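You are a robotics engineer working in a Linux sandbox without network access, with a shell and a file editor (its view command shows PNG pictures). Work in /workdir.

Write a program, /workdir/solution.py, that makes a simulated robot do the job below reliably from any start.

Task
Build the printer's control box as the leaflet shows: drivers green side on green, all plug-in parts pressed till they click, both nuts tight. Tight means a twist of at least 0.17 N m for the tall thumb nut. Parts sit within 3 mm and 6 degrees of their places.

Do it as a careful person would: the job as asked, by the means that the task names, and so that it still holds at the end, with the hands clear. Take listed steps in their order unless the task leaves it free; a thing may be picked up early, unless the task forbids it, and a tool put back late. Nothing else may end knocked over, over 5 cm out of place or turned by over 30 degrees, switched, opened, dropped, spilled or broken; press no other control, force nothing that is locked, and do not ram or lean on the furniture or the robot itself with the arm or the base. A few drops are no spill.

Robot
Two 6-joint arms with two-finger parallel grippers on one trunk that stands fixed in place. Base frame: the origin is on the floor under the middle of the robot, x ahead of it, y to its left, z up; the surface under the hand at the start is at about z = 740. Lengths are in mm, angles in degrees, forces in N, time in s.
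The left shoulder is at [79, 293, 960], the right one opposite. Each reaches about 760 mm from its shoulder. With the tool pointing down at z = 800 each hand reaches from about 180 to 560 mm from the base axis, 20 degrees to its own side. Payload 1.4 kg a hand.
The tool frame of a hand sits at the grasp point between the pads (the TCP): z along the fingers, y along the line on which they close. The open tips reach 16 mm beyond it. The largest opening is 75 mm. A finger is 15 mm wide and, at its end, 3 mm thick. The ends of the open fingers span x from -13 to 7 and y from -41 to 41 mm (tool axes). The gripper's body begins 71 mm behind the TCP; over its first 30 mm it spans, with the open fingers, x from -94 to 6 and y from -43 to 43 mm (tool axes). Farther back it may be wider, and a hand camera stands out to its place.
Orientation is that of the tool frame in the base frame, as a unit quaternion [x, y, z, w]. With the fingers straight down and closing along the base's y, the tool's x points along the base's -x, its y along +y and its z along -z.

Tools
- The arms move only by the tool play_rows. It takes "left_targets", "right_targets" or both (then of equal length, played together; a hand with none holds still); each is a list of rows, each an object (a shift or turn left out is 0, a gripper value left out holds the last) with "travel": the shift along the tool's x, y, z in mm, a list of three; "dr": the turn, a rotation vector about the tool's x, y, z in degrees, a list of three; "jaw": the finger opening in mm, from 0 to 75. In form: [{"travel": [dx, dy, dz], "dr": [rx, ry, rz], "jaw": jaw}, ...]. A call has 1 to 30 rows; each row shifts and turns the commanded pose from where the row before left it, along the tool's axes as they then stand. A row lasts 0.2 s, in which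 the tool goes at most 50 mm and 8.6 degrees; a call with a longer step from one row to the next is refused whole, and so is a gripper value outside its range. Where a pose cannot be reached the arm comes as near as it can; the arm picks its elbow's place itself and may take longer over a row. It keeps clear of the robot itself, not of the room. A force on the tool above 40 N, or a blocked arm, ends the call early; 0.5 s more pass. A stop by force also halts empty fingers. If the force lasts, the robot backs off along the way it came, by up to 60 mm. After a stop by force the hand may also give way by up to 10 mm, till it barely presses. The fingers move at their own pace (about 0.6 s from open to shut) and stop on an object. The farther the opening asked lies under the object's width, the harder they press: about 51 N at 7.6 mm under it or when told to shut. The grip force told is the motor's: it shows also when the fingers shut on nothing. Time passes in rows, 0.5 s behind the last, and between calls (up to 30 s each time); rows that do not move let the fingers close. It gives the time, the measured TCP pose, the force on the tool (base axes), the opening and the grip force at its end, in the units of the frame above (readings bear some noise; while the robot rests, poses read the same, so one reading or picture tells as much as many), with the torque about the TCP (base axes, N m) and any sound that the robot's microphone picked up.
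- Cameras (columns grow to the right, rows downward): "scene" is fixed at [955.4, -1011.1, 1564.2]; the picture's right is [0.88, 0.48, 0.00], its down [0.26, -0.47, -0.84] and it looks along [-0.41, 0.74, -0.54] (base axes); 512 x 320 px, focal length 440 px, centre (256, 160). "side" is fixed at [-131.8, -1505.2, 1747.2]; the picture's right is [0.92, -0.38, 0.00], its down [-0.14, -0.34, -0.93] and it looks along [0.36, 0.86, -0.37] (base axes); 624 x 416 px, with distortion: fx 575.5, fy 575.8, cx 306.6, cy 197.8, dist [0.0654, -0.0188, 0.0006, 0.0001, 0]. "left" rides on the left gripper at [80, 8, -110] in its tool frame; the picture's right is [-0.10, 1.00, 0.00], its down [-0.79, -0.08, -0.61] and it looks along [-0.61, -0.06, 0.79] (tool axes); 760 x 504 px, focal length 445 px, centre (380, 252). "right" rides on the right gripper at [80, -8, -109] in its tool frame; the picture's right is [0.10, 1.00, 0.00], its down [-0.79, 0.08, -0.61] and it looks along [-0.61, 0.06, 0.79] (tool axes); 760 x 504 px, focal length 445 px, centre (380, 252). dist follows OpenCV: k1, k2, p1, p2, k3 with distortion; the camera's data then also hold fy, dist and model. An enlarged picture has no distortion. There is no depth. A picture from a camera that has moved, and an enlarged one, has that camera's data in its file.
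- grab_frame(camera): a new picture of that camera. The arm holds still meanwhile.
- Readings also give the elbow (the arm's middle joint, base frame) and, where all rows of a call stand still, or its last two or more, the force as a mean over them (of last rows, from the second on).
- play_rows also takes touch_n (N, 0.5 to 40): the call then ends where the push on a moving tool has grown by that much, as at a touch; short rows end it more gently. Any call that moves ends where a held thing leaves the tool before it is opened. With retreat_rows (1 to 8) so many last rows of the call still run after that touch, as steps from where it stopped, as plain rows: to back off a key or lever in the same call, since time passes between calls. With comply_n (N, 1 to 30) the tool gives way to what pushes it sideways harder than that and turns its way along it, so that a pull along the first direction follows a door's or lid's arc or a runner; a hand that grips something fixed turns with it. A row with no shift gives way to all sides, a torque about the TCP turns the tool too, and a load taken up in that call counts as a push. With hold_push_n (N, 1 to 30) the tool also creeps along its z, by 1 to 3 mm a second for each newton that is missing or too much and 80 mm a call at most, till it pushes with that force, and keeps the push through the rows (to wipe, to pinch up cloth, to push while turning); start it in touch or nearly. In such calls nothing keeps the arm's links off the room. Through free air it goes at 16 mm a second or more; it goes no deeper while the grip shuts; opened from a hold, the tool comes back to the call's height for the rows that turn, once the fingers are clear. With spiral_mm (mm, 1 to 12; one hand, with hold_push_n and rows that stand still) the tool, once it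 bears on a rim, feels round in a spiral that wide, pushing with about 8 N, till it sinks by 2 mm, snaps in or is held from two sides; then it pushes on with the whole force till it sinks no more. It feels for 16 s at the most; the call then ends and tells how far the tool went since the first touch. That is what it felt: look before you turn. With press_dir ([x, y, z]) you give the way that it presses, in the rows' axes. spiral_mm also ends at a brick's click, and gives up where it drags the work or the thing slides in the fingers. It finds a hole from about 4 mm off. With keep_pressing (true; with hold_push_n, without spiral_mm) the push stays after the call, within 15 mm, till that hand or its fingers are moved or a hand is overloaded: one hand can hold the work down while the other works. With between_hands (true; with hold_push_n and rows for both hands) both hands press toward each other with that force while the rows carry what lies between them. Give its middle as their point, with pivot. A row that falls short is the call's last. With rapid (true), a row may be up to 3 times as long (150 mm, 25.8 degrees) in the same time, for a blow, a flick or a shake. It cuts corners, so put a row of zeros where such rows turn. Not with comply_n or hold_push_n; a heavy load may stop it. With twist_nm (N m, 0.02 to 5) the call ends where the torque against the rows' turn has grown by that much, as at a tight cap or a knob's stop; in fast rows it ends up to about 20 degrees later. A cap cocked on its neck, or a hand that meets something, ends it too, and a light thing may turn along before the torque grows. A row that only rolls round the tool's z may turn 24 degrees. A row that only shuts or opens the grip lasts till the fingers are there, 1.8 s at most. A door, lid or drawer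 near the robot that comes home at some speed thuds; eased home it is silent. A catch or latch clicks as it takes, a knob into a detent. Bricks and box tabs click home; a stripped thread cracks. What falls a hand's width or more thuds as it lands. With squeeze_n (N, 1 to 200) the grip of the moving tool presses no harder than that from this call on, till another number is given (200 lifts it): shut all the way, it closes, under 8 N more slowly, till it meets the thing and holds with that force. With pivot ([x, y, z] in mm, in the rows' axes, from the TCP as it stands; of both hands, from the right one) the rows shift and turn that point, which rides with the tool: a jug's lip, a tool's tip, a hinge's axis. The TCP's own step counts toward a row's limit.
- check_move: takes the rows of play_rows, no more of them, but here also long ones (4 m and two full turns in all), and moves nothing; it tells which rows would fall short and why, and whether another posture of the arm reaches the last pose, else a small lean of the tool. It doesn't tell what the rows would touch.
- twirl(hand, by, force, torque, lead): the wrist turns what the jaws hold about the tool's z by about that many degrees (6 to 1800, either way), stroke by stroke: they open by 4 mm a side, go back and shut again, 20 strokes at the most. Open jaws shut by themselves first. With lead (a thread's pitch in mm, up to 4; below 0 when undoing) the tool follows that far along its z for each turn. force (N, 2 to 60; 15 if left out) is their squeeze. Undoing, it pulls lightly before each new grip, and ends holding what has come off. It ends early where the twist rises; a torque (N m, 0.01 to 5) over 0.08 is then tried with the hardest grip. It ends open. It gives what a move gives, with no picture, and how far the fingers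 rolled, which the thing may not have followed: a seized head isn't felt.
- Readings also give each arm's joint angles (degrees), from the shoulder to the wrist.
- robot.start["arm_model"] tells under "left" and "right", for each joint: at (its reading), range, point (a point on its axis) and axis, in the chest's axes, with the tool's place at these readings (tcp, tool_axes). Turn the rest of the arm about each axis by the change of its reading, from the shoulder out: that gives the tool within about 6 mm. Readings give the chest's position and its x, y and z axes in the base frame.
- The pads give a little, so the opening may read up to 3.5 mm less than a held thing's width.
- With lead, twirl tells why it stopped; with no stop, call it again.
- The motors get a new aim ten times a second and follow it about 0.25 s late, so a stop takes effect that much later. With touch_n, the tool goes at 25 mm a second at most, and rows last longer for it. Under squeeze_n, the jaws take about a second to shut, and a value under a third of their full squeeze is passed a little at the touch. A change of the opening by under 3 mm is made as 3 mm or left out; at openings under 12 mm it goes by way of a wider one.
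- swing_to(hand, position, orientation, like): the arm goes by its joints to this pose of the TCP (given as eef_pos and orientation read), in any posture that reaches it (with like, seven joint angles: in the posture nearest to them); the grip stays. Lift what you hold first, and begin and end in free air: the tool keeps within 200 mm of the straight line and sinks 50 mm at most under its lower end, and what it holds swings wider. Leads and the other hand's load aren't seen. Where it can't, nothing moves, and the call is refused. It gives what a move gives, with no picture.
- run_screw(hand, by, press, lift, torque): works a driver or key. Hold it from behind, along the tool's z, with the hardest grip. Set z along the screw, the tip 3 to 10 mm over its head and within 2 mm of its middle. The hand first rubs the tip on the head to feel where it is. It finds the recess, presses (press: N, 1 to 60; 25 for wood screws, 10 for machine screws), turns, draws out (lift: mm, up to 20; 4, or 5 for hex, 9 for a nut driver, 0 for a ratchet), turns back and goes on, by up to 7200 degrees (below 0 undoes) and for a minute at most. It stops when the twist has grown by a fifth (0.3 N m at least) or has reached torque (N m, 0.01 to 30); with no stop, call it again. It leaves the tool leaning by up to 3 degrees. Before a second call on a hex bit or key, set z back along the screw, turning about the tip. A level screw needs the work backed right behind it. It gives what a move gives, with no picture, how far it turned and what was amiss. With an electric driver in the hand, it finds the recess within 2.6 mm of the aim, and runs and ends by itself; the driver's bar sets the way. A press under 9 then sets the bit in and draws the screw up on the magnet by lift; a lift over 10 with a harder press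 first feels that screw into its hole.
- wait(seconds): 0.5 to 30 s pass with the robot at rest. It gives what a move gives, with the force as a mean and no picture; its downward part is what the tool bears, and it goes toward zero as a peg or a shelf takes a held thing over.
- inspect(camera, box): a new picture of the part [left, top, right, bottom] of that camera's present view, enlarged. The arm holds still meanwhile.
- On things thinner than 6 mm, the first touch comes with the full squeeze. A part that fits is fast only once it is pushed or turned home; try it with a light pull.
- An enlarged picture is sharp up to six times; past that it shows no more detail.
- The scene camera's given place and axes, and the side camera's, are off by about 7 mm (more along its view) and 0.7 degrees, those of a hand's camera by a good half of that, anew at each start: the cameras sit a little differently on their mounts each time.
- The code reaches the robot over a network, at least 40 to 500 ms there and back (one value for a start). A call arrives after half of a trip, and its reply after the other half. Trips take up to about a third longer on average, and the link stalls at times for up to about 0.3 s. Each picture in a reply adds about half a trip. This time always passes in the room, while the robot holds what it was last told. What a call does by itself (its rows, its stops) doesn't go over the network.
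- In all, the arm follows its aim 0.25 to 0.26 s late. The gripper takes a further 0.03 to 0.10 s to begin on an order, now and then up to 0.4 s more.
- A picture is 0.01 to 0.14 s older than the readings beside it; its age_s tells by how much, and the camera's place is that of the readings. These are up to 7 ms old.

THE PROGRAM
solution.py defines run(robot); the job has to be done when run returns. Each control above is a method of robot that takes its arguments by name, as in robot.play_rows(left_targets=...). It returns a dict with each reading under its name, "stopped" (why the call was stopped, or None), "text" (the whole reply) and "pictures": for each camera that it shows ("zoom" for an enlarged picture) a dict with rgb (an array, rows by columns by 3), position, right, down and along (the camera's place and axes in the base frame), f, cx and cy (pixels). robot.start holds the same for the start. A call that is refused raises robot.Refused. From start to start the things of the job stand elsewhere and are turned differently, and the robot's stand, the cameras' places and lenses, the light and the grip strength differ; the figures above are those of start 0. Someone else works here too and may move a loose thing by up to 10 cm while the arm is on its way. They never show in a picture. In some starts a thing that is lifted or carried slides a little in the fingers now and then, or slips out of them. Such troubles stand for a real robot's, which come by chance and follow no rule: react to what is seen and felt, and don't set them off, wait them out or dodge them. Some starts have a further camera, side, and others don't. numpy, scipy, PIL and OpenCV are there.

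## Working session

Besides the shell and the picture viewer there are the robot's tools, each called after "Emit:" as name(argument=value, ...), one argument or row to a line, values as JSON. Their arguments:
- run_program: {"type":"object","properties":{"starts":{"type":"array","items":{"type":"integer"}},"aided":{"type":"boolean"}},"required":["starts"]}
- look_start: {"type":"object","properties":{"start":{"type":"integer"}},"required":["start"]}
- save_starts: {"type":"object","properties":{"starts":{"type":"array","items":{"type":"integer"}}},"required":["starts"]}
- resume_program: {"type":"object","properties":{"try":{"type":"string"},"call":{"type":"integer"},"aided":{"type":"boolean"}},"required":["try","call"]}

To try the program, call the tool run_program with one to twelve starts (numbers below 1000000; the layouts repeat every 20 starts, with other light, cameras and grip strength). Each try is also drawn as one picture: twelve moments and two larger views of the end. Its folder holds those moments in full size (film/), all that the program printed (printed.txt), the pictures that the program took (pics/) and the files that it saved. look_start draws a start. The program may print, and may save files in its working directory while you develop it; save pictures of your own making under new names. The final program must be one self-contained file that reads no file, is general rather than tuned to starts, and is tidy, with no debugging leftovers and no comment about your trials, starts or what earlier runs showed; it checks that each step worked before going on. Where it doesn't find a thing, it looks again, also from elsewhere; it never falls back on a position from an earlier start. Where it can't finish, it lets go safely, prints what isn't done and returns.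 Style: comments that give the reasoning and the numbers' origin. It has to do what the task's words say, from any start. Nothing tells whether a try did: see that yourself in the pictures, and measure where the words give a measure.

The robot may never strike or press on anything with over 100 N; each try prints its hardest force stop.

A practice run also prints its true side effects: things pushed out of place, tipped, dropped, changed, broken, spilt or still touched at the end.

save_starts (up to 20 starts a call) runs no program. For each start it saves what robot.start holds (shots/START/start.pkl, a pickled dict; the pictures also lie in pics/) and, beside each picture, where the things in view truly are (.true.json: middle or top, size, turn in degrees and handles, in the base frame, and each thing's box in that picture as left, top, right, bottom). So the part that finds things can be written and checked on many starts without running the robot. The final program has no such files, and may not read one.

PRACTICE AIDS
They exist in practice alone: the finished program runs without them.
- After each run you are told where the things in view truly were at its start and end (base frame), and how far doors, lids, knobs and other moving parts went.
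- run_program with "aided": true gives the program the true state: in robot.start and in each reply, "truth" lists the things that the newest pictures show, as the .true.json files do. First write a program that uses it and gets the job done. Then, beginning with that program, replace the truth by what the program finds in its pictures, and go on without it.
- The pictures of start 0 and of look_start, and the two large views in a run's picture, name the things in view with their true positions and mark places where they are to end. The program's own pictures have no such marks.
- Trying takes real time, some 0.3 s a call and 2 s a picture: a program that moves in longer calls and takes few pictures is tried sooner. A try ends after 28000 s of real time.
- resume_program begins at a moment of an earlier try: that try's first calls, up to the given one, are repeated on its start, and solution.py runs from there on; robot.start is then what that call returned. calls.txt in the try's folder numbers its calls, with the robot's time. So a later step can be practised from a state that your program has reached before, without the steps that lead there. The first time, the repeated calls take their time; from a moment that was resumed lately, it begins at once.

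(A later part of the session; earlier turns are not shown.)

```bash
cd /workdir && cat src/85_skills.py
```

```text
# ---------------------------------------------------------------------------
# Skills: taking, passing, and setting in
# ---------------------------------------------------------------------------

def first_look(hand, part, degrees):
    """Measure a part that may be some way from where it was. If a small one fits poorly, it may have tumbled."""
    kind, view, blockers = part.kind, hand.zoom(part.corners, 16), hand.blockers(part)
    found = hand.locate(part, 14, (8, degrees), [view])
    if kind.small and found.score < SURE and found.agreement > 0.3:
        other = recognise(kind, view, carry(found.T, kind.shape.middle), None, blockers)
        if other.score > max(found.score + CLEARLY, SURE):
            found = other
    return hand.note(part, found, view, blockers)


def close_in(hand, part, grasp):
    """Bring the open fingers round a part in steps. After each the part is measured anew by this
    hand's own camera, so the arm's errors drop out."""
    planned, passed, seen = part.T, part is hand.other.load, False
    mark = hand.bench.top if part in hand.bench.built else part
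    hand.travel(part.T @ grasp.T @ shift(-STANDOFF * Z))
    # Where a finger has found no room, open less widely.
    hand.set_jaws(grasp.width + 2 * (PLAY if passed or not part.failed else 2.5))
    for back in (STANDOFF, 24, 9):
        hand.settle(part.T @ grasp.T @ shift(-back * Z), 1.5 if back > 20 else 0.8, tries=2)
        if gap(hand.T, part.T @ grasp.T)[0] > back + 20:
            raise Trouble(f'the {hand.name} hand does not get to the {part.kind.name}')
        before = part.T
        if not seen:
            seen = first_look(hand, mark, 3 if passed else 8)
        elif hand.measure(mark, 4, (3, 3)) and back < 20 and gap(before, part.T)[1] > 10:
            # Close up, the hand's shadow or the plate may hide the part, or lead the fit astray.
            hand.bench.move(part, before)
        if back < STANDOFF and not seen:
            part.lost = not passed
            raise Trouble(f'the {part.kind.name} is not where it was')
        if gap(planned, part.T)[1] > 12:
            if passed:
                hand.other.hold = part.kind.pinched(hand.other.hold.at(inv(part.T) @ hand.other.T))
                part.vouched = True
            raise Trouble(f'the {part.kind.name} is turned otherwise than it seemed')
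    hand.settle(part.T @ grasp.T @ shift(-4 * Z), 0.6, tries=3)
    hand.settle(part.T @ grasp.T, 0.8, tries=2)
    # A finger may have come down on the rim of a board. That will do if the pads have enough of the part.
    kind, got = part.kind, grasp.at(inv(part.T) @ hand.T)
    short = (inv(got.T) @ grasp.T)[2, 3] > grasp.depth - (0.5 if hand.touching else -1)
    if short and (passed or not kind.small or kind.overlap(kind.pinched(got).T, got.width, 0.7) < 3):
        raise Trouble(f'something is in the way beside the {part.kind.name}')


def grip(hand, part, grasp):
    """Shut the fingers. The pads give by up to 3.5 mm; they centre the part and line it up."""
    hand.shut()
    if not max(grasp.width - 4.5, 0.8) < hand.opening < grasp.width + (2 if part.kind.small else 3.5):
        part.lost = part is not hand.other.load
        hand.set_jaws(max(hand.opening, grasp.width) + 2 * PLAY)
        raise Trouble(f'the {hand.name} hand missed the {part.kind.name}')
    hand.load, hand.hold, part.vouched = part, part.kind.pinched(grasp.at(inv(part.T) @ hand.T)), False


def let_go(hand, opening, back=STANDOFF):
    hand.load = None
    hand.set_jaws(opening)
    hand.follow([hand.T @ shift(-back * Z)], pace=12)


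def take(hand, part, grasp):
    """Grip a part that lies or that the other hand holds. If that fails, back off and shun this grasp,
    unless it was planned on a wrong attitude. Two views may keep contradicting each other on that,
    so from the third such surprise on it is shunned as well."""
    planned = part.T
    try:
        close_in(hand, part, grasp)
        grip(hand, part, grasp)
    except Trouble:
        surprise = gap(planned, part.T)[1] > 12
        part.surprises += surprise
        if not surprise or part.surprises >= 3:
            part.failed.append(grasp)
        let_go(hand, max(hand.opening, grasp.width + 2 * PLAY))
        raise
    part.failed, part.surprises = [], 0


def check_load(hand):
    """Measure how the load sits in the fingers. If that fits poorly it may have swung far round, so
    look for it in any attitude; or the light may spoil the picture, so turn the hand a little.
    The other hand has the better view, so an attitude that it has vouched for stands."""
    def worth(found):
        held = kind.overlap(inv(hand.mount @ found.T) @ shift(2 * Z), hand.opening + 1, 2.5) > 0
        doubted = part.vouched and gap(hand.eye @ found.T, part.T)[1] > 12
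        return found.score * (kind.accepts(found) and held and not doubted)

    part, kind = hand.load, hand.load.kind
    for _ in range(3):
        view, blockers = hand.zoom(part.corners, 12), hand.blockers(part)
        found = hand.locate(part, 8, (4, 6), [view])
        if worth(found) < SURE:
            pads = carry(hand.T, [12 * Z])
            view = hand.zoom(pads, 1.8 * kind.shape.radius)
            other = max((recognise(kind, view, carry(inv(hand.eye), place), None, blockers)
                         for place in (part.middle, pads[0])), key=worth)
            if worth(other) > max(worth(found) + CLEARLY, 1):
                found = other
        if worth(found) and hand.note(part, found, view, blockers) or part.vouched:
            return
        hand.travel(hand.T @ spin(25 * np.sign(hand.q[5]) * hand.arm.side * Z))
    raise Trouble(f'the {kind.name} does not show in the {hand.name} hand')


def lift(hand):
    """Go straight up; and with a load, which may slip out, away from the table's near edge."""
    hand.follow([shift(25 * Z) @ hand.T], pace=10)
    T = hand.kept_out(hand.T, hand.extent)
    inward = shift(over(400, T[0, 3]) * X) @ T
    hand.follow(hand.arm.line(hand.T, T) + [inward] * bool(hand.load and hand.arm.room(inward) > 4))


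def pick(hand, part, grasp):
    hand.other.withdraw()
    take(hand, part, grasp)
    lift(hand)
    check_load(hand)


def hand_over(giver, grasp, T):
    """The giver holds its load out at pose T, and the other hand takes it with this grasp."""
    taker, part = giver.other, giver.load
    taker.withdraw()
    giver.travel(T)
    giver.settle(T, 3, tries=1)
    planned = giver.hold
    check_load(giver)
    if gap(planned.T, giver.hold.T)[1] > 10 or not np.isfinite(pass_costs(part.kind, [giver.hold], [grasp], -1)).all():
        raise Trouble(f'the {part.kind.name} has slid in the {giver.name} hand')
    part.vouched = False
    take(taker, part, grasp)
    let_go(giver, giver.hold.width + 2 * PLAY, STANDOFF + 15)
    giver.withdraw()
    check_load(taker)


def push(hand, force, rows=5, **options):
    """Bear straight down with this force (N); through free air the tool goes about 16 mm a second."""
    stopped = hand.play([{}] * rows, hold_push_n=force, press_dir=hand.downward, **options)['stopped']
    if stopped:
        raise Trouble(f'the {hand.name} hand was stopped: {stopped}')


def release(hand):
    """Let the bent arm relax before opening, lest it spring aside and take the part along.
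    Tells whether that went smoothly."""
    opening, hand.load, smooth = hand.hold.width + 2 * PLAY, None, False
    with contextlib.suppress(Trouble):
        push(hand, 2)
        smooth = not hand.play([{}] * 5, comply_n=1)['stopped']
    with contextlib.suppress(Trouble):
        let_go(hand, opening)
    return smooth


def misfit(part, base, seat):
    """How far the part's feet are off their places sideways, and how high the highest of them is."""
    feet = part.kind.feet
    off = carry(inv(base.T @ seat) @ part.T, feet) - feet
    return norm(off[:, :2], axis=1).max(), off[:, 2].max()


def watch(watcher, T):
    """Set a hand to look on while the other holds its load at pose T. It measures the box first, then stands still."""
    bench, hand, card = watcher.bench, watcher.other, watcher.bench.top
    hand.withdraw()
    for _ in range(2):
        watcher.travel(lookout(watcher, T))
        watcher.set_jaws(75)
        L('watch', watcher.name, watcher.eye[:3, 3] - card.middle)  #D
        if watcher.measure(card, 14, (8, 3)):
            watcher.measure(bench.built[0], 3, (1, 1))
            return
    card.lost = True
    raise Trouble('the box is not where it was')


def compare(hand, base, seat, reach):
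    """Measure the load and what it goes on through the same lens, so that the camera's errors cancel.
    The hood hides the case, so there it is the lens of the other hand, which has seen the case before."""
    part, before = hand.load, hand.hold.T
    if part.kind is HOOD:
        shows = hand.other.measure(part, reach, (reach / 2, 3))
        hand.hold = hand.hold.at(inv(part.T) @ hand.T)
        return shows
    near = hand.zoom(np.vstack([part.corners, carry(base.T @ seat, part.kind.bulk.corners)]), 4)
    if not hand.measure(part, 4, (2, 4), [near]):
        check_load(hand)
    if gap(before, hand.hold.T)[1] > 15:
        raise Trouble(f'the {part.kind.name} has turned in the {hand.name} hand')
    views = [hand.zoom(base.corners, reach + 2)] + [near] * part.kind.small
    return hand.measure(base, reach, (reach / 2, 2), views)


def hover(hand, base, seat, height):
    """The tool's pose with the load's feet this high over their holes."""
    return base.T @ seat @ shift((hand.load.kind.entry + height) * Z) @ hand.hold.T


def aim(hand, base, seat):
    """Bring the feet close over the seat. The joints have some backlash that the readings don't show,
    so the last word is the camera's."""
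    def aimed(within):
        sideways, high = misfit(hand.load, base, seat)
        L('aim', height, '%.1f' % sideways, off(hand, base, seat))  #D
        return sideways < within and high < hand.load.kind.entry + 5.5

    height = 7
    hand.follow([hover(hand, base, seat, height)], pace=10)
    for _ in range(4):
        compare(hand, base, seat, 4)
        if aimed(0.8):
            return
        for _ in range(4):
            height = max(height - 1.3, 3)
            hand.follow([hover(hand, base, seat, height)], pace=10)
            if aimed(0.6):
                break


# If well aimed tries miss, the load is measured a little wrongly; then the aim goes round the seat.
ASIDE = [0 * X] * 2 + [radius * turn(degrees * Z) @ X for radius, first in ((1.1, 0), (1.7, 45), (2.4, 0))
                       for degrees in first + np.array([0, 180, 90, 270])]


def insert(hand, base, seat):
    """Lower the load until its feet are in their holes.

    Each move of the soft arm ends up to a millimetre off, about the play that the feet have, and the
    arm is too soft to slide them sideways. So aim, touch down lightly, and on a miss lift and aim anew.
    """
    part, kind, misses = hand.load, hand.load.kind, 0
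    hand.other.withdraw()
    if kind is HOOD:
        watch(hand.other, hover(hand, base, seat, 0))
    hand.travel(hover(hand, base, seat, 32))
    seen = compare(hand, base, seat, 14)
    hand.follow([hover(hand, base, seat, 16)], pace=10)
    seen |= compare(hand, base, seat, 6 if seen else 14)
    for _ in range(seen * (len(ASIDE) if kind.small else 8)):
        target = seat @ shift(ASIDE[misses])
        aim(hand, base, target)
        push(hand, 4, rows=5 + int(kind.entry / 2))
        compare(hand, base, seat, 4)
        L('peck', misses, kind.name, '%.1f %.1f' % misfit(part, base, seat), off(hand, base, seat), 'votes %.2f' % part.votes)  #D
        sideways, high = misfit(part, base, seat)
        # From 2.2 mm off, a driver's pins go down outside the socket's walls.
        if high < kind.entry - kind.caught and sideways < (1.6 if kind is DRIVER else 4):
            return
        misses += misfit(part, base, target)[0] < 1
        hand.follow([shift((kind.entry + 7 - high) * Z) @ hand.T], pace=10)
    base.lost = True
    part.failed.append(hand.hold)
    raise Trouble(f'the {kind.name} does not find its place')


def press_home(hand, base, seat):
    """Push harder and harder, up to the 30 N that the tool allows, until the part clicks."""
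    part = hand.load
    sunk = misfit(part, base, seat)[1] < 2
    for force in (12, 19, 24, 27, 30, 30):
        if 'snap' in hand.bench.heard:
            break
        push(hand, force)
    if 'snap' not in hand.bench.heard:
        push(hand, 2)
        if part.kind is FUSE and sunk:
            # Its blades would have stopped it higher up, so they point the other way.
            hand.hold = hand.hold.at(FUSE.mimics[0] @ hand.hold.T)
        else:
            part.failed.append(hand.hold)
        raise Trouble(f'the {part.kind.name} does not click')


def sits(hand, part, base, seat):
    """Whether the part, let go, shows on its seat: within the task's 3 mm and 6 degrees.

    Under the hood little of the case shows, but a hood that isn't on its studs lies aslant or far off.
    """
    if part.kind is HOOD:
        hand = hand.other
    else:
        hand.measure(base, 8, (4, 2))
    if not hand.measure(part, 8, (4, 4)):
        return False
    # It can't lie deeper than its seat. If it seems to, its distance from the camera is misjudged.
    ray, deep = part.middle - hand.eye[:3, 3], over(0, (inv(base.T @ seat) @ part.T)[2, 3]) * part.kind.small
    distance, degrees = gap(base.T @ seat, shift(ray * min(deep, 4) / ray[2]) @ part.T)
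    L('sits', part.kind.name, '%.1f %.1f' % (distance, degrees), (inv(base.T @ seat) @ part.T)[:3, 3], turn_of(inv(base.T @ seat) @ part.T))  #D
    # A card or hood that rests on a pin's tip instead of around it is tilted by more than this.
    return distance < (7 if part.kind is HOOD else 2.6) and degrees < {CARD: 2.2, HOOD: 3.3}.get(part.kind, 5)


def bear_on(hand, T, force, **options):
    """Press down with shut fingertips at pose T."""
    hand.travel(shift(30 * Z) @ T)
    hand.shut()
    hand.settle(shift(12 * Z) @ T, 1, tries=3)
    push(hand, 5, rows=10)
    # One hand may see a place up to 10 mm from where the other does.
    if gap(hand.T, shift(5 * Z) @ T)[0] > 17:
        raise Trouble(f'the {hand.name} hand does not bear where it should')
    push(hand, force, **options)


# A twist (N m) is read up to 0.1 too high, from the joints' friction. So a nut that still runs reads under
# RUNNING, and one that has the task's 0.17 reads ENOUGH at the most; TIGHT adds a margin to that.
RUNNING, ENOUGH, TIGHT = 0.13, 0.27, 0.35


def wind(hand, way):
    """Turn a nut along this way until it is tight. Returns the greatest twist that two readings running have shown.

    They are taken at rest. The robot's own stop on twist comes too early: it counts in the friction of motion.
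    """
    last = twist = 0
    for T in way:
        hand.follow([T])
        hand.play([{}] * 3)
        now = hand.read('ft_torque')[2]
        last, twist = now, max(twist, min(last, now))
        L('wind', '%.2f' % now, np.array(hand.read('contact_force')), tru('nut', Part(NUT, shift(-50 * Z) @ pose(np.eye(3), T[:3, 3]))), tru('case'))  #D
        if twist > TIGHT:
            break
    return twist


def screw_down(hand, nut, hood, seat, grasp, stroke):
    """Turn the nut stroke by stroke until it is down, and then wind it tight.

    The fingers go by the hood, which shows far better than the nut between them. The nut is down after
    6 turns; 10 leave room for slip. Till then the squeeze is light, since a hard one rocks the box.
    """
    opening, down, twist = 40, False, 0
    close_in(hand, hood, Grasp(grasp, opening - 2 * PLAY, 6))
    # The box may creep round, but the hand has been planned with little room to follow that.
    from_stud = shift(-(hood.T @ seat)[:3, 3]) @ hood.T @ grasp
    for turned in range(stroke, 10 * 360, stroke):
        try:
            hand.shut(200 if down else 14)
            if abs(hand.opening - 23) > 4:
                hand.bench.built.remove(nut)
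                nut.lost = True
                raise Trouble('the fingers do not find the nut on its stud')
            start, before = hand.T, twist
            way = circling(start, hood.T @ seat, stroke)[1:]
            twist = wind(hand, way) if down else RUNNING * hand.follow(way, twist_nm=0.1)
            L('stroke', down, twist > 0, '%.0f' % gap(start, hand.T)[1], 'w', hand.opening, hand.read('grasp_force'), 'at', (inv(hood.T @ seat) @ hand.T)[:3, 3], 'F', np.array(hand.read('contact_force')), 'Tq', np.array(hand.read('ft_torque')) * 100, tru('nut', nut), tru('case'))  #D
        finally:
            hand.set_jaws(opening)
        # If a further stroke adds nothing, the fingers slip: the nut is as tight as they can make it.
        if twist > TIGHT or min(twist, before) > ENOUGH:
            print(f'A nut is tight: the twist reads {twist:.2f} N m.')
            return
        down = twist >= RUNNING or turned > 6 * 360
        # The way back leads over the knob's top: an open finger that caught on the hood would drag the box along.
        back = circling(shift((hood.T @ seat)[:3, 3]) @ from_stud, hood.T @ seat, gap(start, hand.T)[1])[::-1]
        hand.follow([shift(14 * Z) @ T for T in [hand.T] + back])
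        if not hand.measure(hood, 8, (4, 2)):
            raise Trouble('the box has moved')
        hand.settle(shift((hood.T @ seat)[:3, 3]) @ from_stud, 1.5, tries=3)
    raise Trouble('the nut does not come tight')
```

```bash
cd /workdir && cat src/90_job.py && cat src/80_plan.py
```

```text
# ---------------------------------------------------------------------------
# The job
# ---------------------------------------------------------------------------

WANTED = {CASE: 1, CARD: 1, HOOD: 1, DRIVER: 4, TERMINAL: 1, FUSE: 1, NUT: 2}


class Job:
    """The leaflet's steps; done counts those that are finished, and staged is where the case was pulled to."""

    # Most troubles are noticed before anything is touched and cost only seconds, so a step may be tried often.
    TRIES = 36

    def __init__(self, robot):
        self.bench, self.done, self.staged = Bench(robot), 0, None

    def known(self, kind):
        """The parts of a kind that have been found; if none is loose, look for more first."""
        bench = self.bench
        if all(part in bench.built for part in bench.parts if part.kind is kind):
            survey(bench, {kind: sum(part.kind is kind for part in bench.parts) + 1})
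        parts = [part for part in bench.parts if part.kind is kind and part not in bench.built]
        if not parts:
            raise Trouble(f'no {kind.name} is to be found')
        return parts

    def built(self, kind):
        return next(part for part in self.bench.built if part.kind is kind)

    def find_again(self, part):
        """Search for a lost part, first near where it was."""
        bench = self.bench
        if part in bench.built:
            part.lost, part = False, bench.top
            part.lost = True
        count = sum(other.kind is part.kind and not other.lost for other in bench.parts)
        if survey(bench, {part.kind: count + 1}, near=part.middle):
            raise Trouble(f'the {part.kind.name} is not to be found again')
        found = bench.parts.pop()
        twin = min(part.kind.twins, key=lambda twin: gap(found.T @ twin, part.T)[1])
        if max(gap(found.T @ twin, part.T)) > 20:
            part.failed = []
        bench.move(part, found.T @ twin)
        part.lost, part.votes = False, found.votes

    def put_aside(self, hand):
        """Set the load down where it is handy for the step that is due, and let go."""
        part, (_, base_kind, seat) = hand.load, STEPS[self.done]
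        to_go = costs_to_go(self.bench, part, self.built(base_kind).T @ seat) if part.kind.small else None
        _, T = resting_place(hand, to_go)
        L('aside', hand.name, _, T[:3, 3])  #D
        hand.other.withdraw()
        hand.travel(shift((TABLE + 35 - carry(T, hand.extent)[:, 2].min()) * Z) @ T)
        push(hand, 3, rows=25)
        part.lost, part.failed, part.surprises = True, [], 0
        release(hand)

    def recover(self):
        """After trouble, make sure of what the hands hold and of where the parts are."""
        for hand in self.bench.hands:
            if hand.load and hand.opening < 0.8:
                hand.load.lost, hand.load = True, None
            if hand.load:
                with contextlib.suppress(Trouble):
                    hand.other.withdraw()
                lift(hand)
                # After much trouble with one hold, it is best to begin afresh.
                with contextlib.suppress(Trouble):
                    if len(hand.load.failed) < 3:
                        check_load(hand)
                        continue
                self.put_aside(hand)
        for part in [part for part in self.bench.parts if part.lost]:
            if part.lost:
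                self.find_again(part)

    def attempt(self, step, *arguments):
        """Try a step until it works. A ValueError comes from a choice among poses of which none was left."""
        for tries in range(self.TRIES):
            try:
                if tries or any(part.lost for part in self.bench.parts):
                    self.recover()
                return step(*arguments)
            except (Trouble, ValueError) as trouble:
                print(f'Trouble: {trouble}')
                L('TROUBLE', trouble)  #D
        raise Trouble(f'gave up after {self.TRIES} tries')

    def stage_case(self):
        """The hands can point straight down only near the robot. Pull the case there by an ear, if need be."""
        bench = self.bench
        bench.built = bench.built or self.known(CASE)
        case, steps = self.built(CASE), STEPS[self.done:]
        loads = [(self.known(kind)[0], seat) for kind, _, seat in steps if not kind.small]
        for moves in range(3):
            options = case_options(bench, case, loads, [seat for kind, _, seat in steps if kind is NUT])
            move, work, hand, i, goal = min(options, key=lambda option: option[0] * (1 + 2 * moves) + option[1])
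            L('stage', options[0][1], move, work, hand and hand.name, goal[:3, 3], heading(goal[:3, 0]))  #D
            if hand is None:
                break
            hand.other.withdraw()
            take(hand, case, CASE.grasps[i].at(pick_options(hand, case)[1][i]))
            start, held = case.T, inv(case.T) @ hand.T
            goal = shift((start - goal)[2, 3] * Z) @ goal
            n = int(max(gap(start, goal)[0] / 12, gap(start, goal)[1] / 4)) + 1
            way = [blend(start, goal, (k + 1) / n) for k in range(n)]
            try:
                hand.follow([T @ held for T in way], pace=20)
                hand.settle(goal @ held, 4, tries=1)
                hand.play([{}] * 5, comply_n=1)
            finally:
                # Whatever lay close to the way may have been pushed along.
                for part in bench.parts:
                    part.lost |= min(CASE.bulk.clearance(carry(inv(T), part.corners)).min() for T in way) < 15
                case.lost = True
                let_go(hand, 50)
            self.recover()
        self.staged = case.T

    def pick_best(self, kind, base, seat):
        """Pick the part, hand and grasp that lead to the seat most easily."""
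        bench, options = self.bench, []
        for part in self.known(kind):
            to_go = costs_to_go(bench, part, base.T @ seat)
            for hand in bench.hands:
                costs, poses = pick_options(hand, part)
                # At worst the part is laid down somewhere handier, and taken anew.
                costs += np.minimum(to_go[hand], RELAY + FROM_HANDY)
                i = costs.argmin()
                options.append((costs[i], hand, part, kind.grasps[i].at(poses[i])))
        cost, hand, part, grasp = min(options, key=lambda option: option[0])
        if not np.isfinite(cost):
            part.lost = True
            raise Trouble(f'no way shows to take the {kind.name}')
        L('pick', kind.name, '%.1f' % cost, hand.name, part.middle, desc(grasp))  #D
        pick(hand, part, grasp)
        return hand

    def fetch(self, kind, base, seat):
        """Get a part into a hand, held so that it can be set in. Returns the hand, and the seat as the part fits it."""
        bench = self.bench
        hand = next((hand for hand in bench.hands if hand.load), None) or self.pick_best(kind, base, seat)
        part = hand.load
        for _ in range(5):
            costs, twins = finish_options(hand, part, [hand.hold], base.T @ seat)
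            to_go, onward = costs_to_go(bench, part, base.T @ seat), np.full(1, np.inf)
            if kind.small:
                onward = pass_costs(kind, [hand.hold], kind.grasps)[0] + to_go[hand.other]
                onward += [10 * sum(map(grasp.likeness, part.failed)) for grasp in kind.grasps]
            L('holding', desc(hand.hold), 'finish %.1f onward %.1f' % (costs[0], onward.min()))  #D
            if costs[0] + 12 * sum(map(hand.hold.likeness, part.failed)) <= min(onward.min(), 45):
                return hand, seat @ twins[0]
            poses, options = meeting_poses(hand), [(np.inf, None, None)]
            for i in np.argsort(onward)[:min(16, np.isfinite(onward).sum())]:
                cost, T = meeting(hand, poses, inv(hand.hold.T) @ kind.grasps[i].T)
                options.append((onward[i] + cost, kind.grasps[i], T))
            cost, grasp, T = min(options, key=lambda option: option[0])
            if grasp is None or cost > RELAY + FROM_HANDY and cost > RELAY + resting_place(hand, to_go)[0]:
                break
            L('pass %.1f' % cost, desc(grasp), T[:3, 3], T[:3, 2] * 100)  #D
            hand_over(hand, grasp, T)
            hand = hand.other
        self.put_aside(hand)
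        raise Trouble(f'the {kind.name} could not be turned in the hands')

    def set_in(self, kind, base, seat):
        """Fetch a part and set it on its seat. Returns the hand, the part and the seat as the part fits it."""
        hand, seat = self.fetch(kind, base, seat)
        checkpoint(self, 'holding ' + kind.name)  #D
        self.bench.heard = ''
        insert(hand, base, seat)
        checkpoint(self, 'inserted ' + kind.name)  #D
        return hand, hand.load, seat

    def lay(self, kind, base, seat):
        """Card and hood lie loosely on their pins."""
        hand, part, seat = self.set_in(kind, base, seat)
        release(hand)
        if not sits(hand, part, base, seat):
            part.lost = True
            raise Trouble(f'the {kind.name} does not sit in its place')
        self.bench.build_in(part, base.T @ seat)

    def plug(self, kind, base, seat):
        """The small parts click. Where a jolt or the picture leaves a doubt, press once more from above."""
        hand, part, seat = self.set_in(kind, base, seat)
        press_home(hand, base, seat)
        sure = release(hand) & sits(hand, part, base, seat)
        self.bench.build_in(part, base.T @ seat)
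        if not sure:
            with contextlib.suppress(Trouble):
                bear_on(hand, pose(hand.T, carry(part.T, kind.bulk.corners[:, 2].max() * Z)) @ shift(-TIP * Z), 28)
            with contextlib.suppress(Trouble):
                lift(hand)

    def fasten(self, kind, hood, seat):
        """Start a nut, unless that has been done. Then one hand turns it,
        and the other keeps the box from spinning along."""
        bench = self.bench
        nut = next((part for part in bench.parts if part.kind is kind and part.T[2, 2] > 0.95
                    and gap(part.T, hood.T @ seat @ shift(3 * Z))[0] < 12), None)
        if not nut:
            hand, nut, _ = self.set_in(kind, hood, seat)
            hand.follow(circling(hand.T, nut.T, FIRST_TURN)[1:], hold_push_n=3, press_dir=hand.downward)
            release(hand)
        if nut not in bench.built:
            bench.build_in(nut, hood.T @ seat @ shift(6 * Z))
            checkpoint(self, 'started')  #D
        cost, hand, grasp, stroke, holder = fastening_plan(bench, hood.T, seat, nut.failed)
        if not np.isfinite(cost):
            self.stage_case()
            raise Trouble('the hands do not reach the nut')
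        L('tighten', cost, hand.name, stroke, tilt_of(grasp), holder[:3, 3], holder[:3, 2] * 100)  #D
        hand.withdraw()
        try:
            # 135 mm from the nut, the full twist pulls sideways with 2 N; a push of 20 N easily holds that.
            bear_on(hand.other, holder, 20, keep_pressing=True)
            screw_down(hand, nut, hood, seat, grasp, stroke)
            nut.T = hood.T @ seat
        except Trouble:
            hood.lost = True
            nut.failed += [Grasp(inv(hood.T) @ holder, 0)] * (nut in bench.built)
            raise
        finally:
            for each in (hand, hand.other):
                with contextlib.suppress(Trouble):
                    lift(each)
                    each.withdraw()

    def install(self, kind, base_kind, seat):
        """One step of the leaflet. Should the box have been moved, it may first have to be pulled back."""
        if not any(hand.load for hand in self.bench.hands) and max(gap(self.staged, self.built(CASE).T)) > 30:
            self.stage_case()
        (self.fasten if kind is NUT else self.plug if kind.small else self.lay)(kind, self.built(base_kind), seat)

    def prepare(self):
        self.attempt(calibrate_on_card, self.bench)
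        self.attempt(survey, self.bench, WANTED)
        checkpoint(self, 'surveyed')  #D
        self.attempt(self.stage_case)
        checkpoint(self, 'staged')  #D

    def build(self):
        for step in STEPS[self.done:]:
            self.attempt(self.install, *step)
            self.done += 1
            checkpoint(self, 'done %d' % self.done)  #D

    def clear_hands(self):
        for hand in self.bench.hands:
            with contextlib.suppress(Trouble):
                if hand.load:
                    self.put_aside(hand)
                hand.withdraw()


def run(robot):
    job = Job(robot)
    try:
        job.prepare()
        job.build()
        print('The control box is built.')
    except Trouble as trouble:
        print(f'Stopped: {trouble}. Not done: {", ".join(kind.name for kind, _, _ in STEPS[job.done:])}.')
    finally:
        job.clear_hands()


# ---------------------------------------------------------------------------
# Planning: which hand takes a part how, and how it is turned by passing it from hand to hand.
# Costs are on one scale, on which a handover counts 10; what can't be done costs infinity.
# ---------------------------------------------------------------------------

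# The fingers come up to a part this far from it on each side, and look first from this far back.
PLAY, STANDOFF = 4, 45
# Laying a part down and finding it again costs about two handovers; from a handy place the worst part to
# turn, a flat fuse, then costs 50.
RELAY, FROM_HANDY = 20, 50
# A nut is started on its thread by this many degrees before it is let go.
FIRST_TURN = 60


def reach_cost(hand, *stacks):
    """The cost of being in each of several poses: near a joint's end the soft arm falls short."""
    room = np.min([hand.arm.room(poses) for poses in stacks], axis=0)
    return np.where(room > 2, 0.04 * over(14, room) ** 2, np.inf)


def tilt_of(poses):
    return np.degrees(np.arccos(np.clip(-poses[..., 2, 2], -1, 1)))


def crowding(bench, part, T, width):
    """The cost of the hand's nearness, at pose T, to the other parts, the leaflet and unknown ground."""
    hand = gripper(round(width), PLAY)
    skin, least = carry(T, hand.skin), 10
    for other in bench.parts:
        if other is not part and norm(other.middle - T[:3, 3]) < other.kind.shape.radius + 110:
            bulk, back = other.kind.bulk, inv(other.T)
            least = min(least, (bulk.clearance(carry(back, skin)) - hand.slack).min(),
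                        hand.clearance(carry(inv(T) @ other.T, bulk.points)).min())
    if bench.overstep(skin) > 10:
        return np.inf
    beyond = bench.beyond(skin[skin[:, 2] < TABLE + Hand.TRAVEL]).max(initial=0)
    return over(3.5, least) ** 2 + over(beyond, 15) ** 1.5 / 25 + 0.3 * over(bench.overstep(skin), -10)


def pick_options(hand, part):
    """For each grasp of a lying part, its cost and the tool's pose in the part's frame.

    The hand may lean sideways a little, since the part lines up with the pads as they shut,
    and may stay higher to keep the fingertips above whatever the part lies on.
< truncated lines 315-327 >
....width)
                        + 18 * sum(map(grasp.likeness, part.failed)))
                if cost < costs[i]:
                    costs[i], chosen[i] = cost, inv(part.T) @ poses[i]
    return costs, chosen


def finish_options(hand, part, grasps, seat, check=True):
    """For each grasp, the cost of setting the part on its seat with it, and the best of the part's twins."""
    kind, costs, own = part.kind, [], np.array([grasp.cost for grasp in grasps])
    for twin in kind.twins:
        poses = seat @ twin @ np.array([grasp.T for grasp in grasps])
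        stacks = [poses, shift(30 * Z) @ poses]
        if kind is NUT:
            stacks += [seat @ spin(-share * FIRST_TURN * Z) @ inv(seat) @ poses for share in (0.5, 1)]
        cost = reach_cost(hand, *stacks) + (tilt_of(poses) / kind.lean) ** 2 * 9 + own
        cost[(tilt_of(poses) > kind.lean) | (own >= IN_PASSING)] = np.inf
        for i in np.flatnonzero(np.isfinite(cost) & check):
            near = crowding(hand.bench, part, poses[i], grasps[i].width)
            cost[i] += near if near < 9 else np.inf
        costs.append(cost)
    return np.min(costs, axis=0), [kind.twins[i] for i in np.argmin(costs, axis=0)]


def lookout(watcher, T):
    """The pose from which a hand sees most of what the other holds at pose T, from its own side and well clear.
    Each try gets another line of sight, since the lamp's glare may spoil one."""
    hand = watcher.other
    points = carry(T @ inv(hand.hold.T), hand.load.kind.bulk.points[::9])
    poses = np.vstack([watcher.viewpoints(points.mean(0), distance, steep=30) for distance in (290, 330, 370, 410)])
    eyes, balls = (poses @ watcher.mount)[:, :3, 3], np.vstack([carry(T, Arm.HULL) + z * Z for z in (0, 45, 90)])
    apart = (norm(carry_each(poses, Arm.HULL)[:, :, None] - balls, axis=3)
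             - Arm.BALLS[:, 3:] - np.tile(Arm.BALLS[:, 3], 3))
    beside = (carry_each(poses, -Arm.TOOL[None])[:, 0] - carry(T, -Arm.TOOL))[:, 1] * watcher.arm.side
    behind = np.array([hidden(points - eye, [(fingers(round(hand.opening)), shift(-eye) @ T)]) for eye in eyes])
    costs = (reach_cost(watcher, poses) + (over(60, apart.min((1, 2))) / 10) ** 2 + (over(220, beside) / 30) ** 2
             + norm(eyes - T[:3, 3], axis=1) / 40 - 15 * (coverage(watcher, poses, points, steep=20) & ~behind).mean(1))
    best = (costs + sum(8 * (norm(eyes - eye, axis=1) < 110) for eye in watcher.bench.lookouts)).argmin()
    watcher.bench.lookouts.append(eyes[best])
    return poses[best]


def circling(T, stud, degrees):
    """Poses that carry T round a stud (a pose, with z along it), clockwise from above."""
    return [stud @ spin(-step * Z) @ inv(stud) @ T for step in np.linspace(0, degrees, int(degrees / 7.5) + 2)]


def holding_option(hand, hood, seat, sweep, shunned):
    """How this hand best presses on the hood (at that pose) while the other turns the nut on this seat: cost and pose.

    The turning hand goes through the poses of sweep, within a cone from 25 mm round its tips to 110 mm
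    round its body. This hand has to keep out of that, and its wrist on its own side. It presses
    between the fan and the hood's rim, but 20 mm or more from the hood's end, or the box would tip.
    """
    stud = (hood @ seat)[:3, 3]
    places = carry(hood, [[-np.sign(seat[0, 3]) * x, y, 34]
                          for x, y in ((52, 0), (48, -27), (48, 27), (0, -35), (0, 35))])
    poses = stack(np.tile(ATTITUDES, (len(places), 1, 1)), np.repeat(places, len(ATTITUDES), axis=0)) @ shift(-TIP * Z)
    costs = reach_cost(hand, poses, shift(30 * Z) @ poses) + (tilt_of(poses) / 30) ** 2
    poses, costs = poses[np.isfinite(costs)], costs[np.isfinite(costs)]
    if not len(poses):
        return np.inf, None
    skin = carry_each(poses, gripper(0).skin)
    clear = (norm((skin - stud)[..., :2], axis=2) - np.interp(skin[..., 2] - stud[2], (31, 105), (25, 110))).min(1)
    balls = carry_each(poses, np.vstack([-Arm.TOOL, Arm.HULL[:3]]))
    beside = (balls[:, 0, 1] - stud[1]) * hand.arm.side
    costs += (over(50, clear) / 20) ** 2 + (over(160, beside) / 40) ** 2 + 0.3 * over(hand.bench.overstep(skin), -10)
    # The other's camera swings out farthest, and the robot keeps it a good 85 mm off this wrist.
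    camera = carry_each(np.array(sweep), Arm.HULL[:1])[:, 0]
    apart = norm(balls[:, :, None] - camera, axis=3).min(2) - [87, *Arm.BALLS[:3, 3]] - Arm.BALLS[0, 3]
    costs += (over(20, apart.min(1)) / 8) ** 2
    for grasp in shunned:
        costs += [4 * grasp.likeness(grasp.at(T)) for T in inv(hood) @ poses]
    costs[(clear < 5) | (beside < 50) | (carry(inv(hood), skin)[..., 2].min(1) < 34 - 6)] = np.inf
    return costs.min(), poses[costs.argmin()]


def turning_option(hand, hood, seat):
    """How this hand best turns the nut on this seat: cost, its pose in the hood's frame as a stroke begins,
    and the stroke's degrees. Far out it has to lean, and to make do with short strokes.

    The pads are 41 mm over the seat, more if they lean: on the knob from the first turn to the last,
    with the lowest corner of their tips 6 mm over the hood's top.
    """
    options = []
    for lean in (0, 12, 24):
        grasps = np.array([seat @ pose(turn(-yaw * Z) @ DOWN @ turn(-lean * Y), (41 + lean / 8) * Z) @ shift([1, 0, -9])
                           for yaw in range(0, 360, 10)])
        poses = hood @ grasps
        costs = (reach_cost(hand, poses, poses @ shift(-STANDOFF * Z))
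                 + 0.1 * over(hand.bench.overstep(carry_each(poses, Arm.HULL)), -10))
        for stroke in (60, 100, 140):
            total = (np.max([np.roll(costs, -k) for k in range(stroke // 10 + 1)], axis=0)
                     + (lean / 12) ** 2 + 140 / stroke)
            options.append((total.min(), grasps[total.argmin()], stroke))
    return min(options, key=lambda option: option[0])


def fastening_plan(bench, hood, seat, shunned=()):
    """The best way to tighten the nut on this seat: cost, turning hand, its grasp, stroke, and the other's pose.
    shunned are ways of holding the hood that have gone wrong."""
    plans = [(np.inf, None, None, None, None)]
    for hand in bench.hands:
        cost, grasp, stroke = turning_option(hand, hood, seat)
        if np.isfinite(cost):
            more, holder = holding_option(hand.other, hood, seat, circling(hood @ grasp, hood @ seat, stroke), shunned)
            plans.append((cost + more, hand, grasp, stroke, holder))
    return min(plans, key=lambda plan: plan[0])


def shown(kind, give, takes):
    """For each taking grasp, the share of the part that its camera sees past the giver's fingers."""
    back, middle = inv(give.T), kind.shape.middle
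    eyes = carry(back, [carry(take.T, [80, 0, -125]) for take in takes])
    points = carry(back, middle + 0.7 * (kind.bulk.corners - middle))
    return np.mean([fingers(round(give.width)).cast(point, eyes - point)[0] > 1 for point in points], axis=0)


def pass_costs(kind, gives, takes, spare=0.8):
    """The cost of passing a part from each of some grasps to each of others: the hands must not touch."""
    def nearest(these, those):
        hands = [gripper(round(grasp.width), PLAY) for grasp in those]
        skin = np.vstack([carry(grasp.T, hand.skin) for grasp, hand in zip(those, hands)])
        slack = np.concatenate([hand.slack for hand in hands])
        first = np.cumsum([0] + [len(hand.skin) for hand in hands[:-1]])
        gaps = (gripper(round(grasp.width), PLAY).clearance(carry(inv(grasp.T), skin)) - slack for grasp in these)
        return np.array([np.minimum.reduceat(row, first) for row in gaps])

    least = nearest(gives, takes)
    least = np.minimum(least, (least if gives is takes else nearest(takes, gives)).T)
    # The wrists can't bend far enough for the hands to face each other squarely.
    a, b = (np.array([grasp.T[:3, 2] for grasp in grasps]) for grasps in (gives, takes))
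    apart = np.degrees(np.arccos(np.clip(a @ b.T, -1, 1)))
    cost = 10 + 1.5 * over(4, least) ** 2 + 0.4 * over(apart, 150) + [grasp.cost for grasp in takes]
    cost += 60 * over(0.5, np.array([shown(kind, give, takes) for give in gives]))
    return np.where((least > spare) & (apart < 167), cost, np.inf)


@functools.lru_cache(None)
def pass_table(kind):
    return pass_costs(kind, kind.grasps, kind.grasps)


def meeting_poses(giver):
    """Poses in which a hand can hold a part out to the other, midway between them and well over the table."""
    places = giver.bench.random.uniform([340, -140, 870], [450, 110, 1010], (16000, 3))
    poses = stack(Rotation.from_quat(giver.bench.random.normal(size=(len(places), 4))).as_matrix(), places)
    poses = poses[poses[:, 1, 2] * giver.arm.side < 0.2]
    return poses[np.isfinite(meeting_cost(giver, poses))]


def meeting_cost(hand, poses):
    cost = reach_cost(hand, poses, poses @ shift(-STANDOFF * Z)) + 4 * over(poses[:, 1, 2] * hand.arm.side, -0.3)
    fine = np.flatnonzero(np.isfinite(cost))
    points = carry_each(poses[fine], gripper(30).corners)
    cost[fine[(points[..., 2].min(1) < TABLE + Hand.TRAVEL) | (hand.bench.overstep(points) > 0)]] = np.inf
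    return cost


def meeting(giver, poses, relative):
    """The best of the giver's poses for a taker that stands so relative to it: low, lest a part falls far,
    and away from the table's near edge and from the box."""
    cost = (meeting_cost(giver, poses) + meeting_cost(giver.other, poses @ relative)
            + (poses[:, 2, 3] - 870) / 70 + (450 - poses[:, 0, 3]) / 70
            + over(130, norm((poses - giver.bench.top.T)[:, :2, 3], axis=1)) / 30)
    return cost.min(), poses[cost.argmin()]


def costs_to_go(bench, part, seat):
    """For each hand and grasp, the cost from there to the seat, by three handovers at most."""
    finish = {hand: finish_options(hand, part, part.kind.grasps, seat)[0] for hand in bench.hands}
    costs = finish
    for _ in range(3 * part.kind.small):
        costs = {hand: np.minimum(finish[hand], (pass_table(part.kind) + costs[hand.other]).min(1))
                 for hand in bench.hands}
    return costs


def handiness(kind, poses, to_go):
    """For each pose in which a part may be let go, about what it will cost to take it anew and set it in.
    It topples onto the face that is lowest."""
    ups = poses[:, 2, :3]
    faces = np.eye(3)[np.abs(ups).argmax(1)] * np.sign(ups)
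    lying = stack([T[:3, :3] @ align(face, up) for T, face, up in zip(poses, faces, ups)],
                  carry_each(poses, kind.shape.middle[None])[:, 0] * [1, 1, 0] + (TABLE + kind.rise) * Z)
    tools = (lying @ shift(-kind.shape.middle))[:, None] @ np.array([grasp.T for grasp in kind.grasps])
    leaning = np.where(tilt_of(tools) < 50, (tilt_of(tools) / 15) ** 2, np.inf) + [grasp.cost for grasp in kind.grasps]
    rows, costs = np.arange(len(poses)), []
    for hand, onward in to_go.items():
        for best in np.argsort(leaning + onward, axis=1).T[:10]:
            chosen = tools[rows, best]
            costs.append(leaning[rows, best] + onward[best] + reach_cost(hand, chosen, chosen @ shift(-STANDOFF * Z))
                         + over(hand.bench.overstep(carry_each(chosen, gripper(30).corners)), -10))
    return np.min(costs, axis=0)


def resting_place(hand, to_go=None):
    """Where a hand best sets its load down: on free and smooth ground and, given the costs to go, handy
    for the hand that has to take it next. Returns what the part will cost from there, and the tool's pose."""
    bench, part = hand.bench, hand.load
    # Well inside the table's near edge, short of the leaflet, and between the shoulders.
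    cells = ((CELLS[:, 0] > 360) & (CELLS[:, 0] < max(bench.ground[:, 0].max() - 60, 380))
             & (np.abs(CELLS[:, 1]) < 330))
    places, turns = CELLS[cells], ATTITUDES[tilt_of(ATTITUDES) < 25]
    taken = np.vstack([carry(other.T, other.kind.bulk.points) for other in bench.parts if other is not part])
    free = np.minimum(norm(places[:, None, :2] - taken[:, :2], axis=2).min(1), part.kind.shape.radius + 60)
    free -= 25 * ramp(bench.roughness[cells], 0.1, 0.3) + bench.random.uniform(0, 4, len(free))
    # The hand that takes it next needs known ground under its body, which reaches 94 mm to one side.
    free -= 0.3 * over(bench.beyond(places), -94)
    poses = stack(np.tile(turns, (len(places), 1, 1)), np.repeat(places + 40 * Z, len(turns), axis=0))
    tipped = tilt_of(poses @ inv(hand.hold.T) @ flip(X)) * (not part.kind.small)
    costs = reach_cost(hand, poses) + tilt_of(poses) / 5 + tipped - np.repeat(free, len(turns))
    later, fine = np.zeros(len(poses)), np.isfinite(costs)
    if to_go:
        later[fine] = np.minimum(handiness(part.kind, poses[fine] @ inv(hand.hold.T), to_go), 2 * FROM_HANDY)
    best = (costs + later).argmin()
    return later[best], poses[best]


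def case_options(bench, case, loads, seats):
    """Where the case may be pulled to, as (cost of the move, cost of the work there, hand, grasp, pose).

    It only goes toward the robot, along the lane in which it stands, and may be turned. loads are
    the large parts that are still to be put on, with their seats, and seats those of the nuts. The
    plug-in parts need no reckoning: where a hand can turn both nuts, it reaches the sockets between them.
    """
    picks = {(hand, part): pick_options(hand, part)[0]
             for hand in bench.hands for part in [case] + [p for p, _ in loads]}

    def work(T):
        cost = sum((2 if part.kind is CARD else 1)
                   * min((picks[hand, part] + finish_options(hand, part, part.kind.grasps, T @ seat, False)[0]).min()
                         for hand in bench.hands).clip(0, 60) for part, seat in loads)
        return cost + sum(min(40, fastening_plan(bench, T @ HOOD_SEAT, seat)[0]) for seat in seats)

    def shoving(way):
        points = np.vstack([np.zeros((1, 3))] + [part.corners for part in bench.parts if part not in bench.built])
        least = min(CASE.bulk.clearance(carry(inv(T), points * [1, 1, 0] + (TABLE + 7) * Z)).min() for T in way)
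        return min(0.7 * over(22, least), 20)

    options, (x, y, z) = [(0, work(case.T), None, None, case.T)], case.T[:3, 3]
    grasps = np.array([grasp.T for grasp in CASE.grasps])
    # No nearer than x = 390, so that it stays wholly on the table.
    for goal_x, yaw in itertools.product({min(x, 390), min(x, 420), min(x, 450)}, range(-180, 180, 15)):
        goal = pose(turn(yaw * Z) @ case.T[:3, :3], [goal_x, y, z])
        way = [blend(case.T, goal, share) for share in np.linspace(0.1, 1, 10)]
        costs = {hand: picks[hand, case] + reach_cost(hand, *(T @ grasps for T in way),
                                                      goal @ grasps @ shift(-STANDOFF * Z))
                 for hand in bench.hands}
        hand = min(costs, key=lambda hand: costs[hand].min())
        options.append((3 + costs[hand].min() + abs(yaw) / 45 + shoving(way), work(goal),
                        hand, costs[hand].argmin(), goal))
    return options
```

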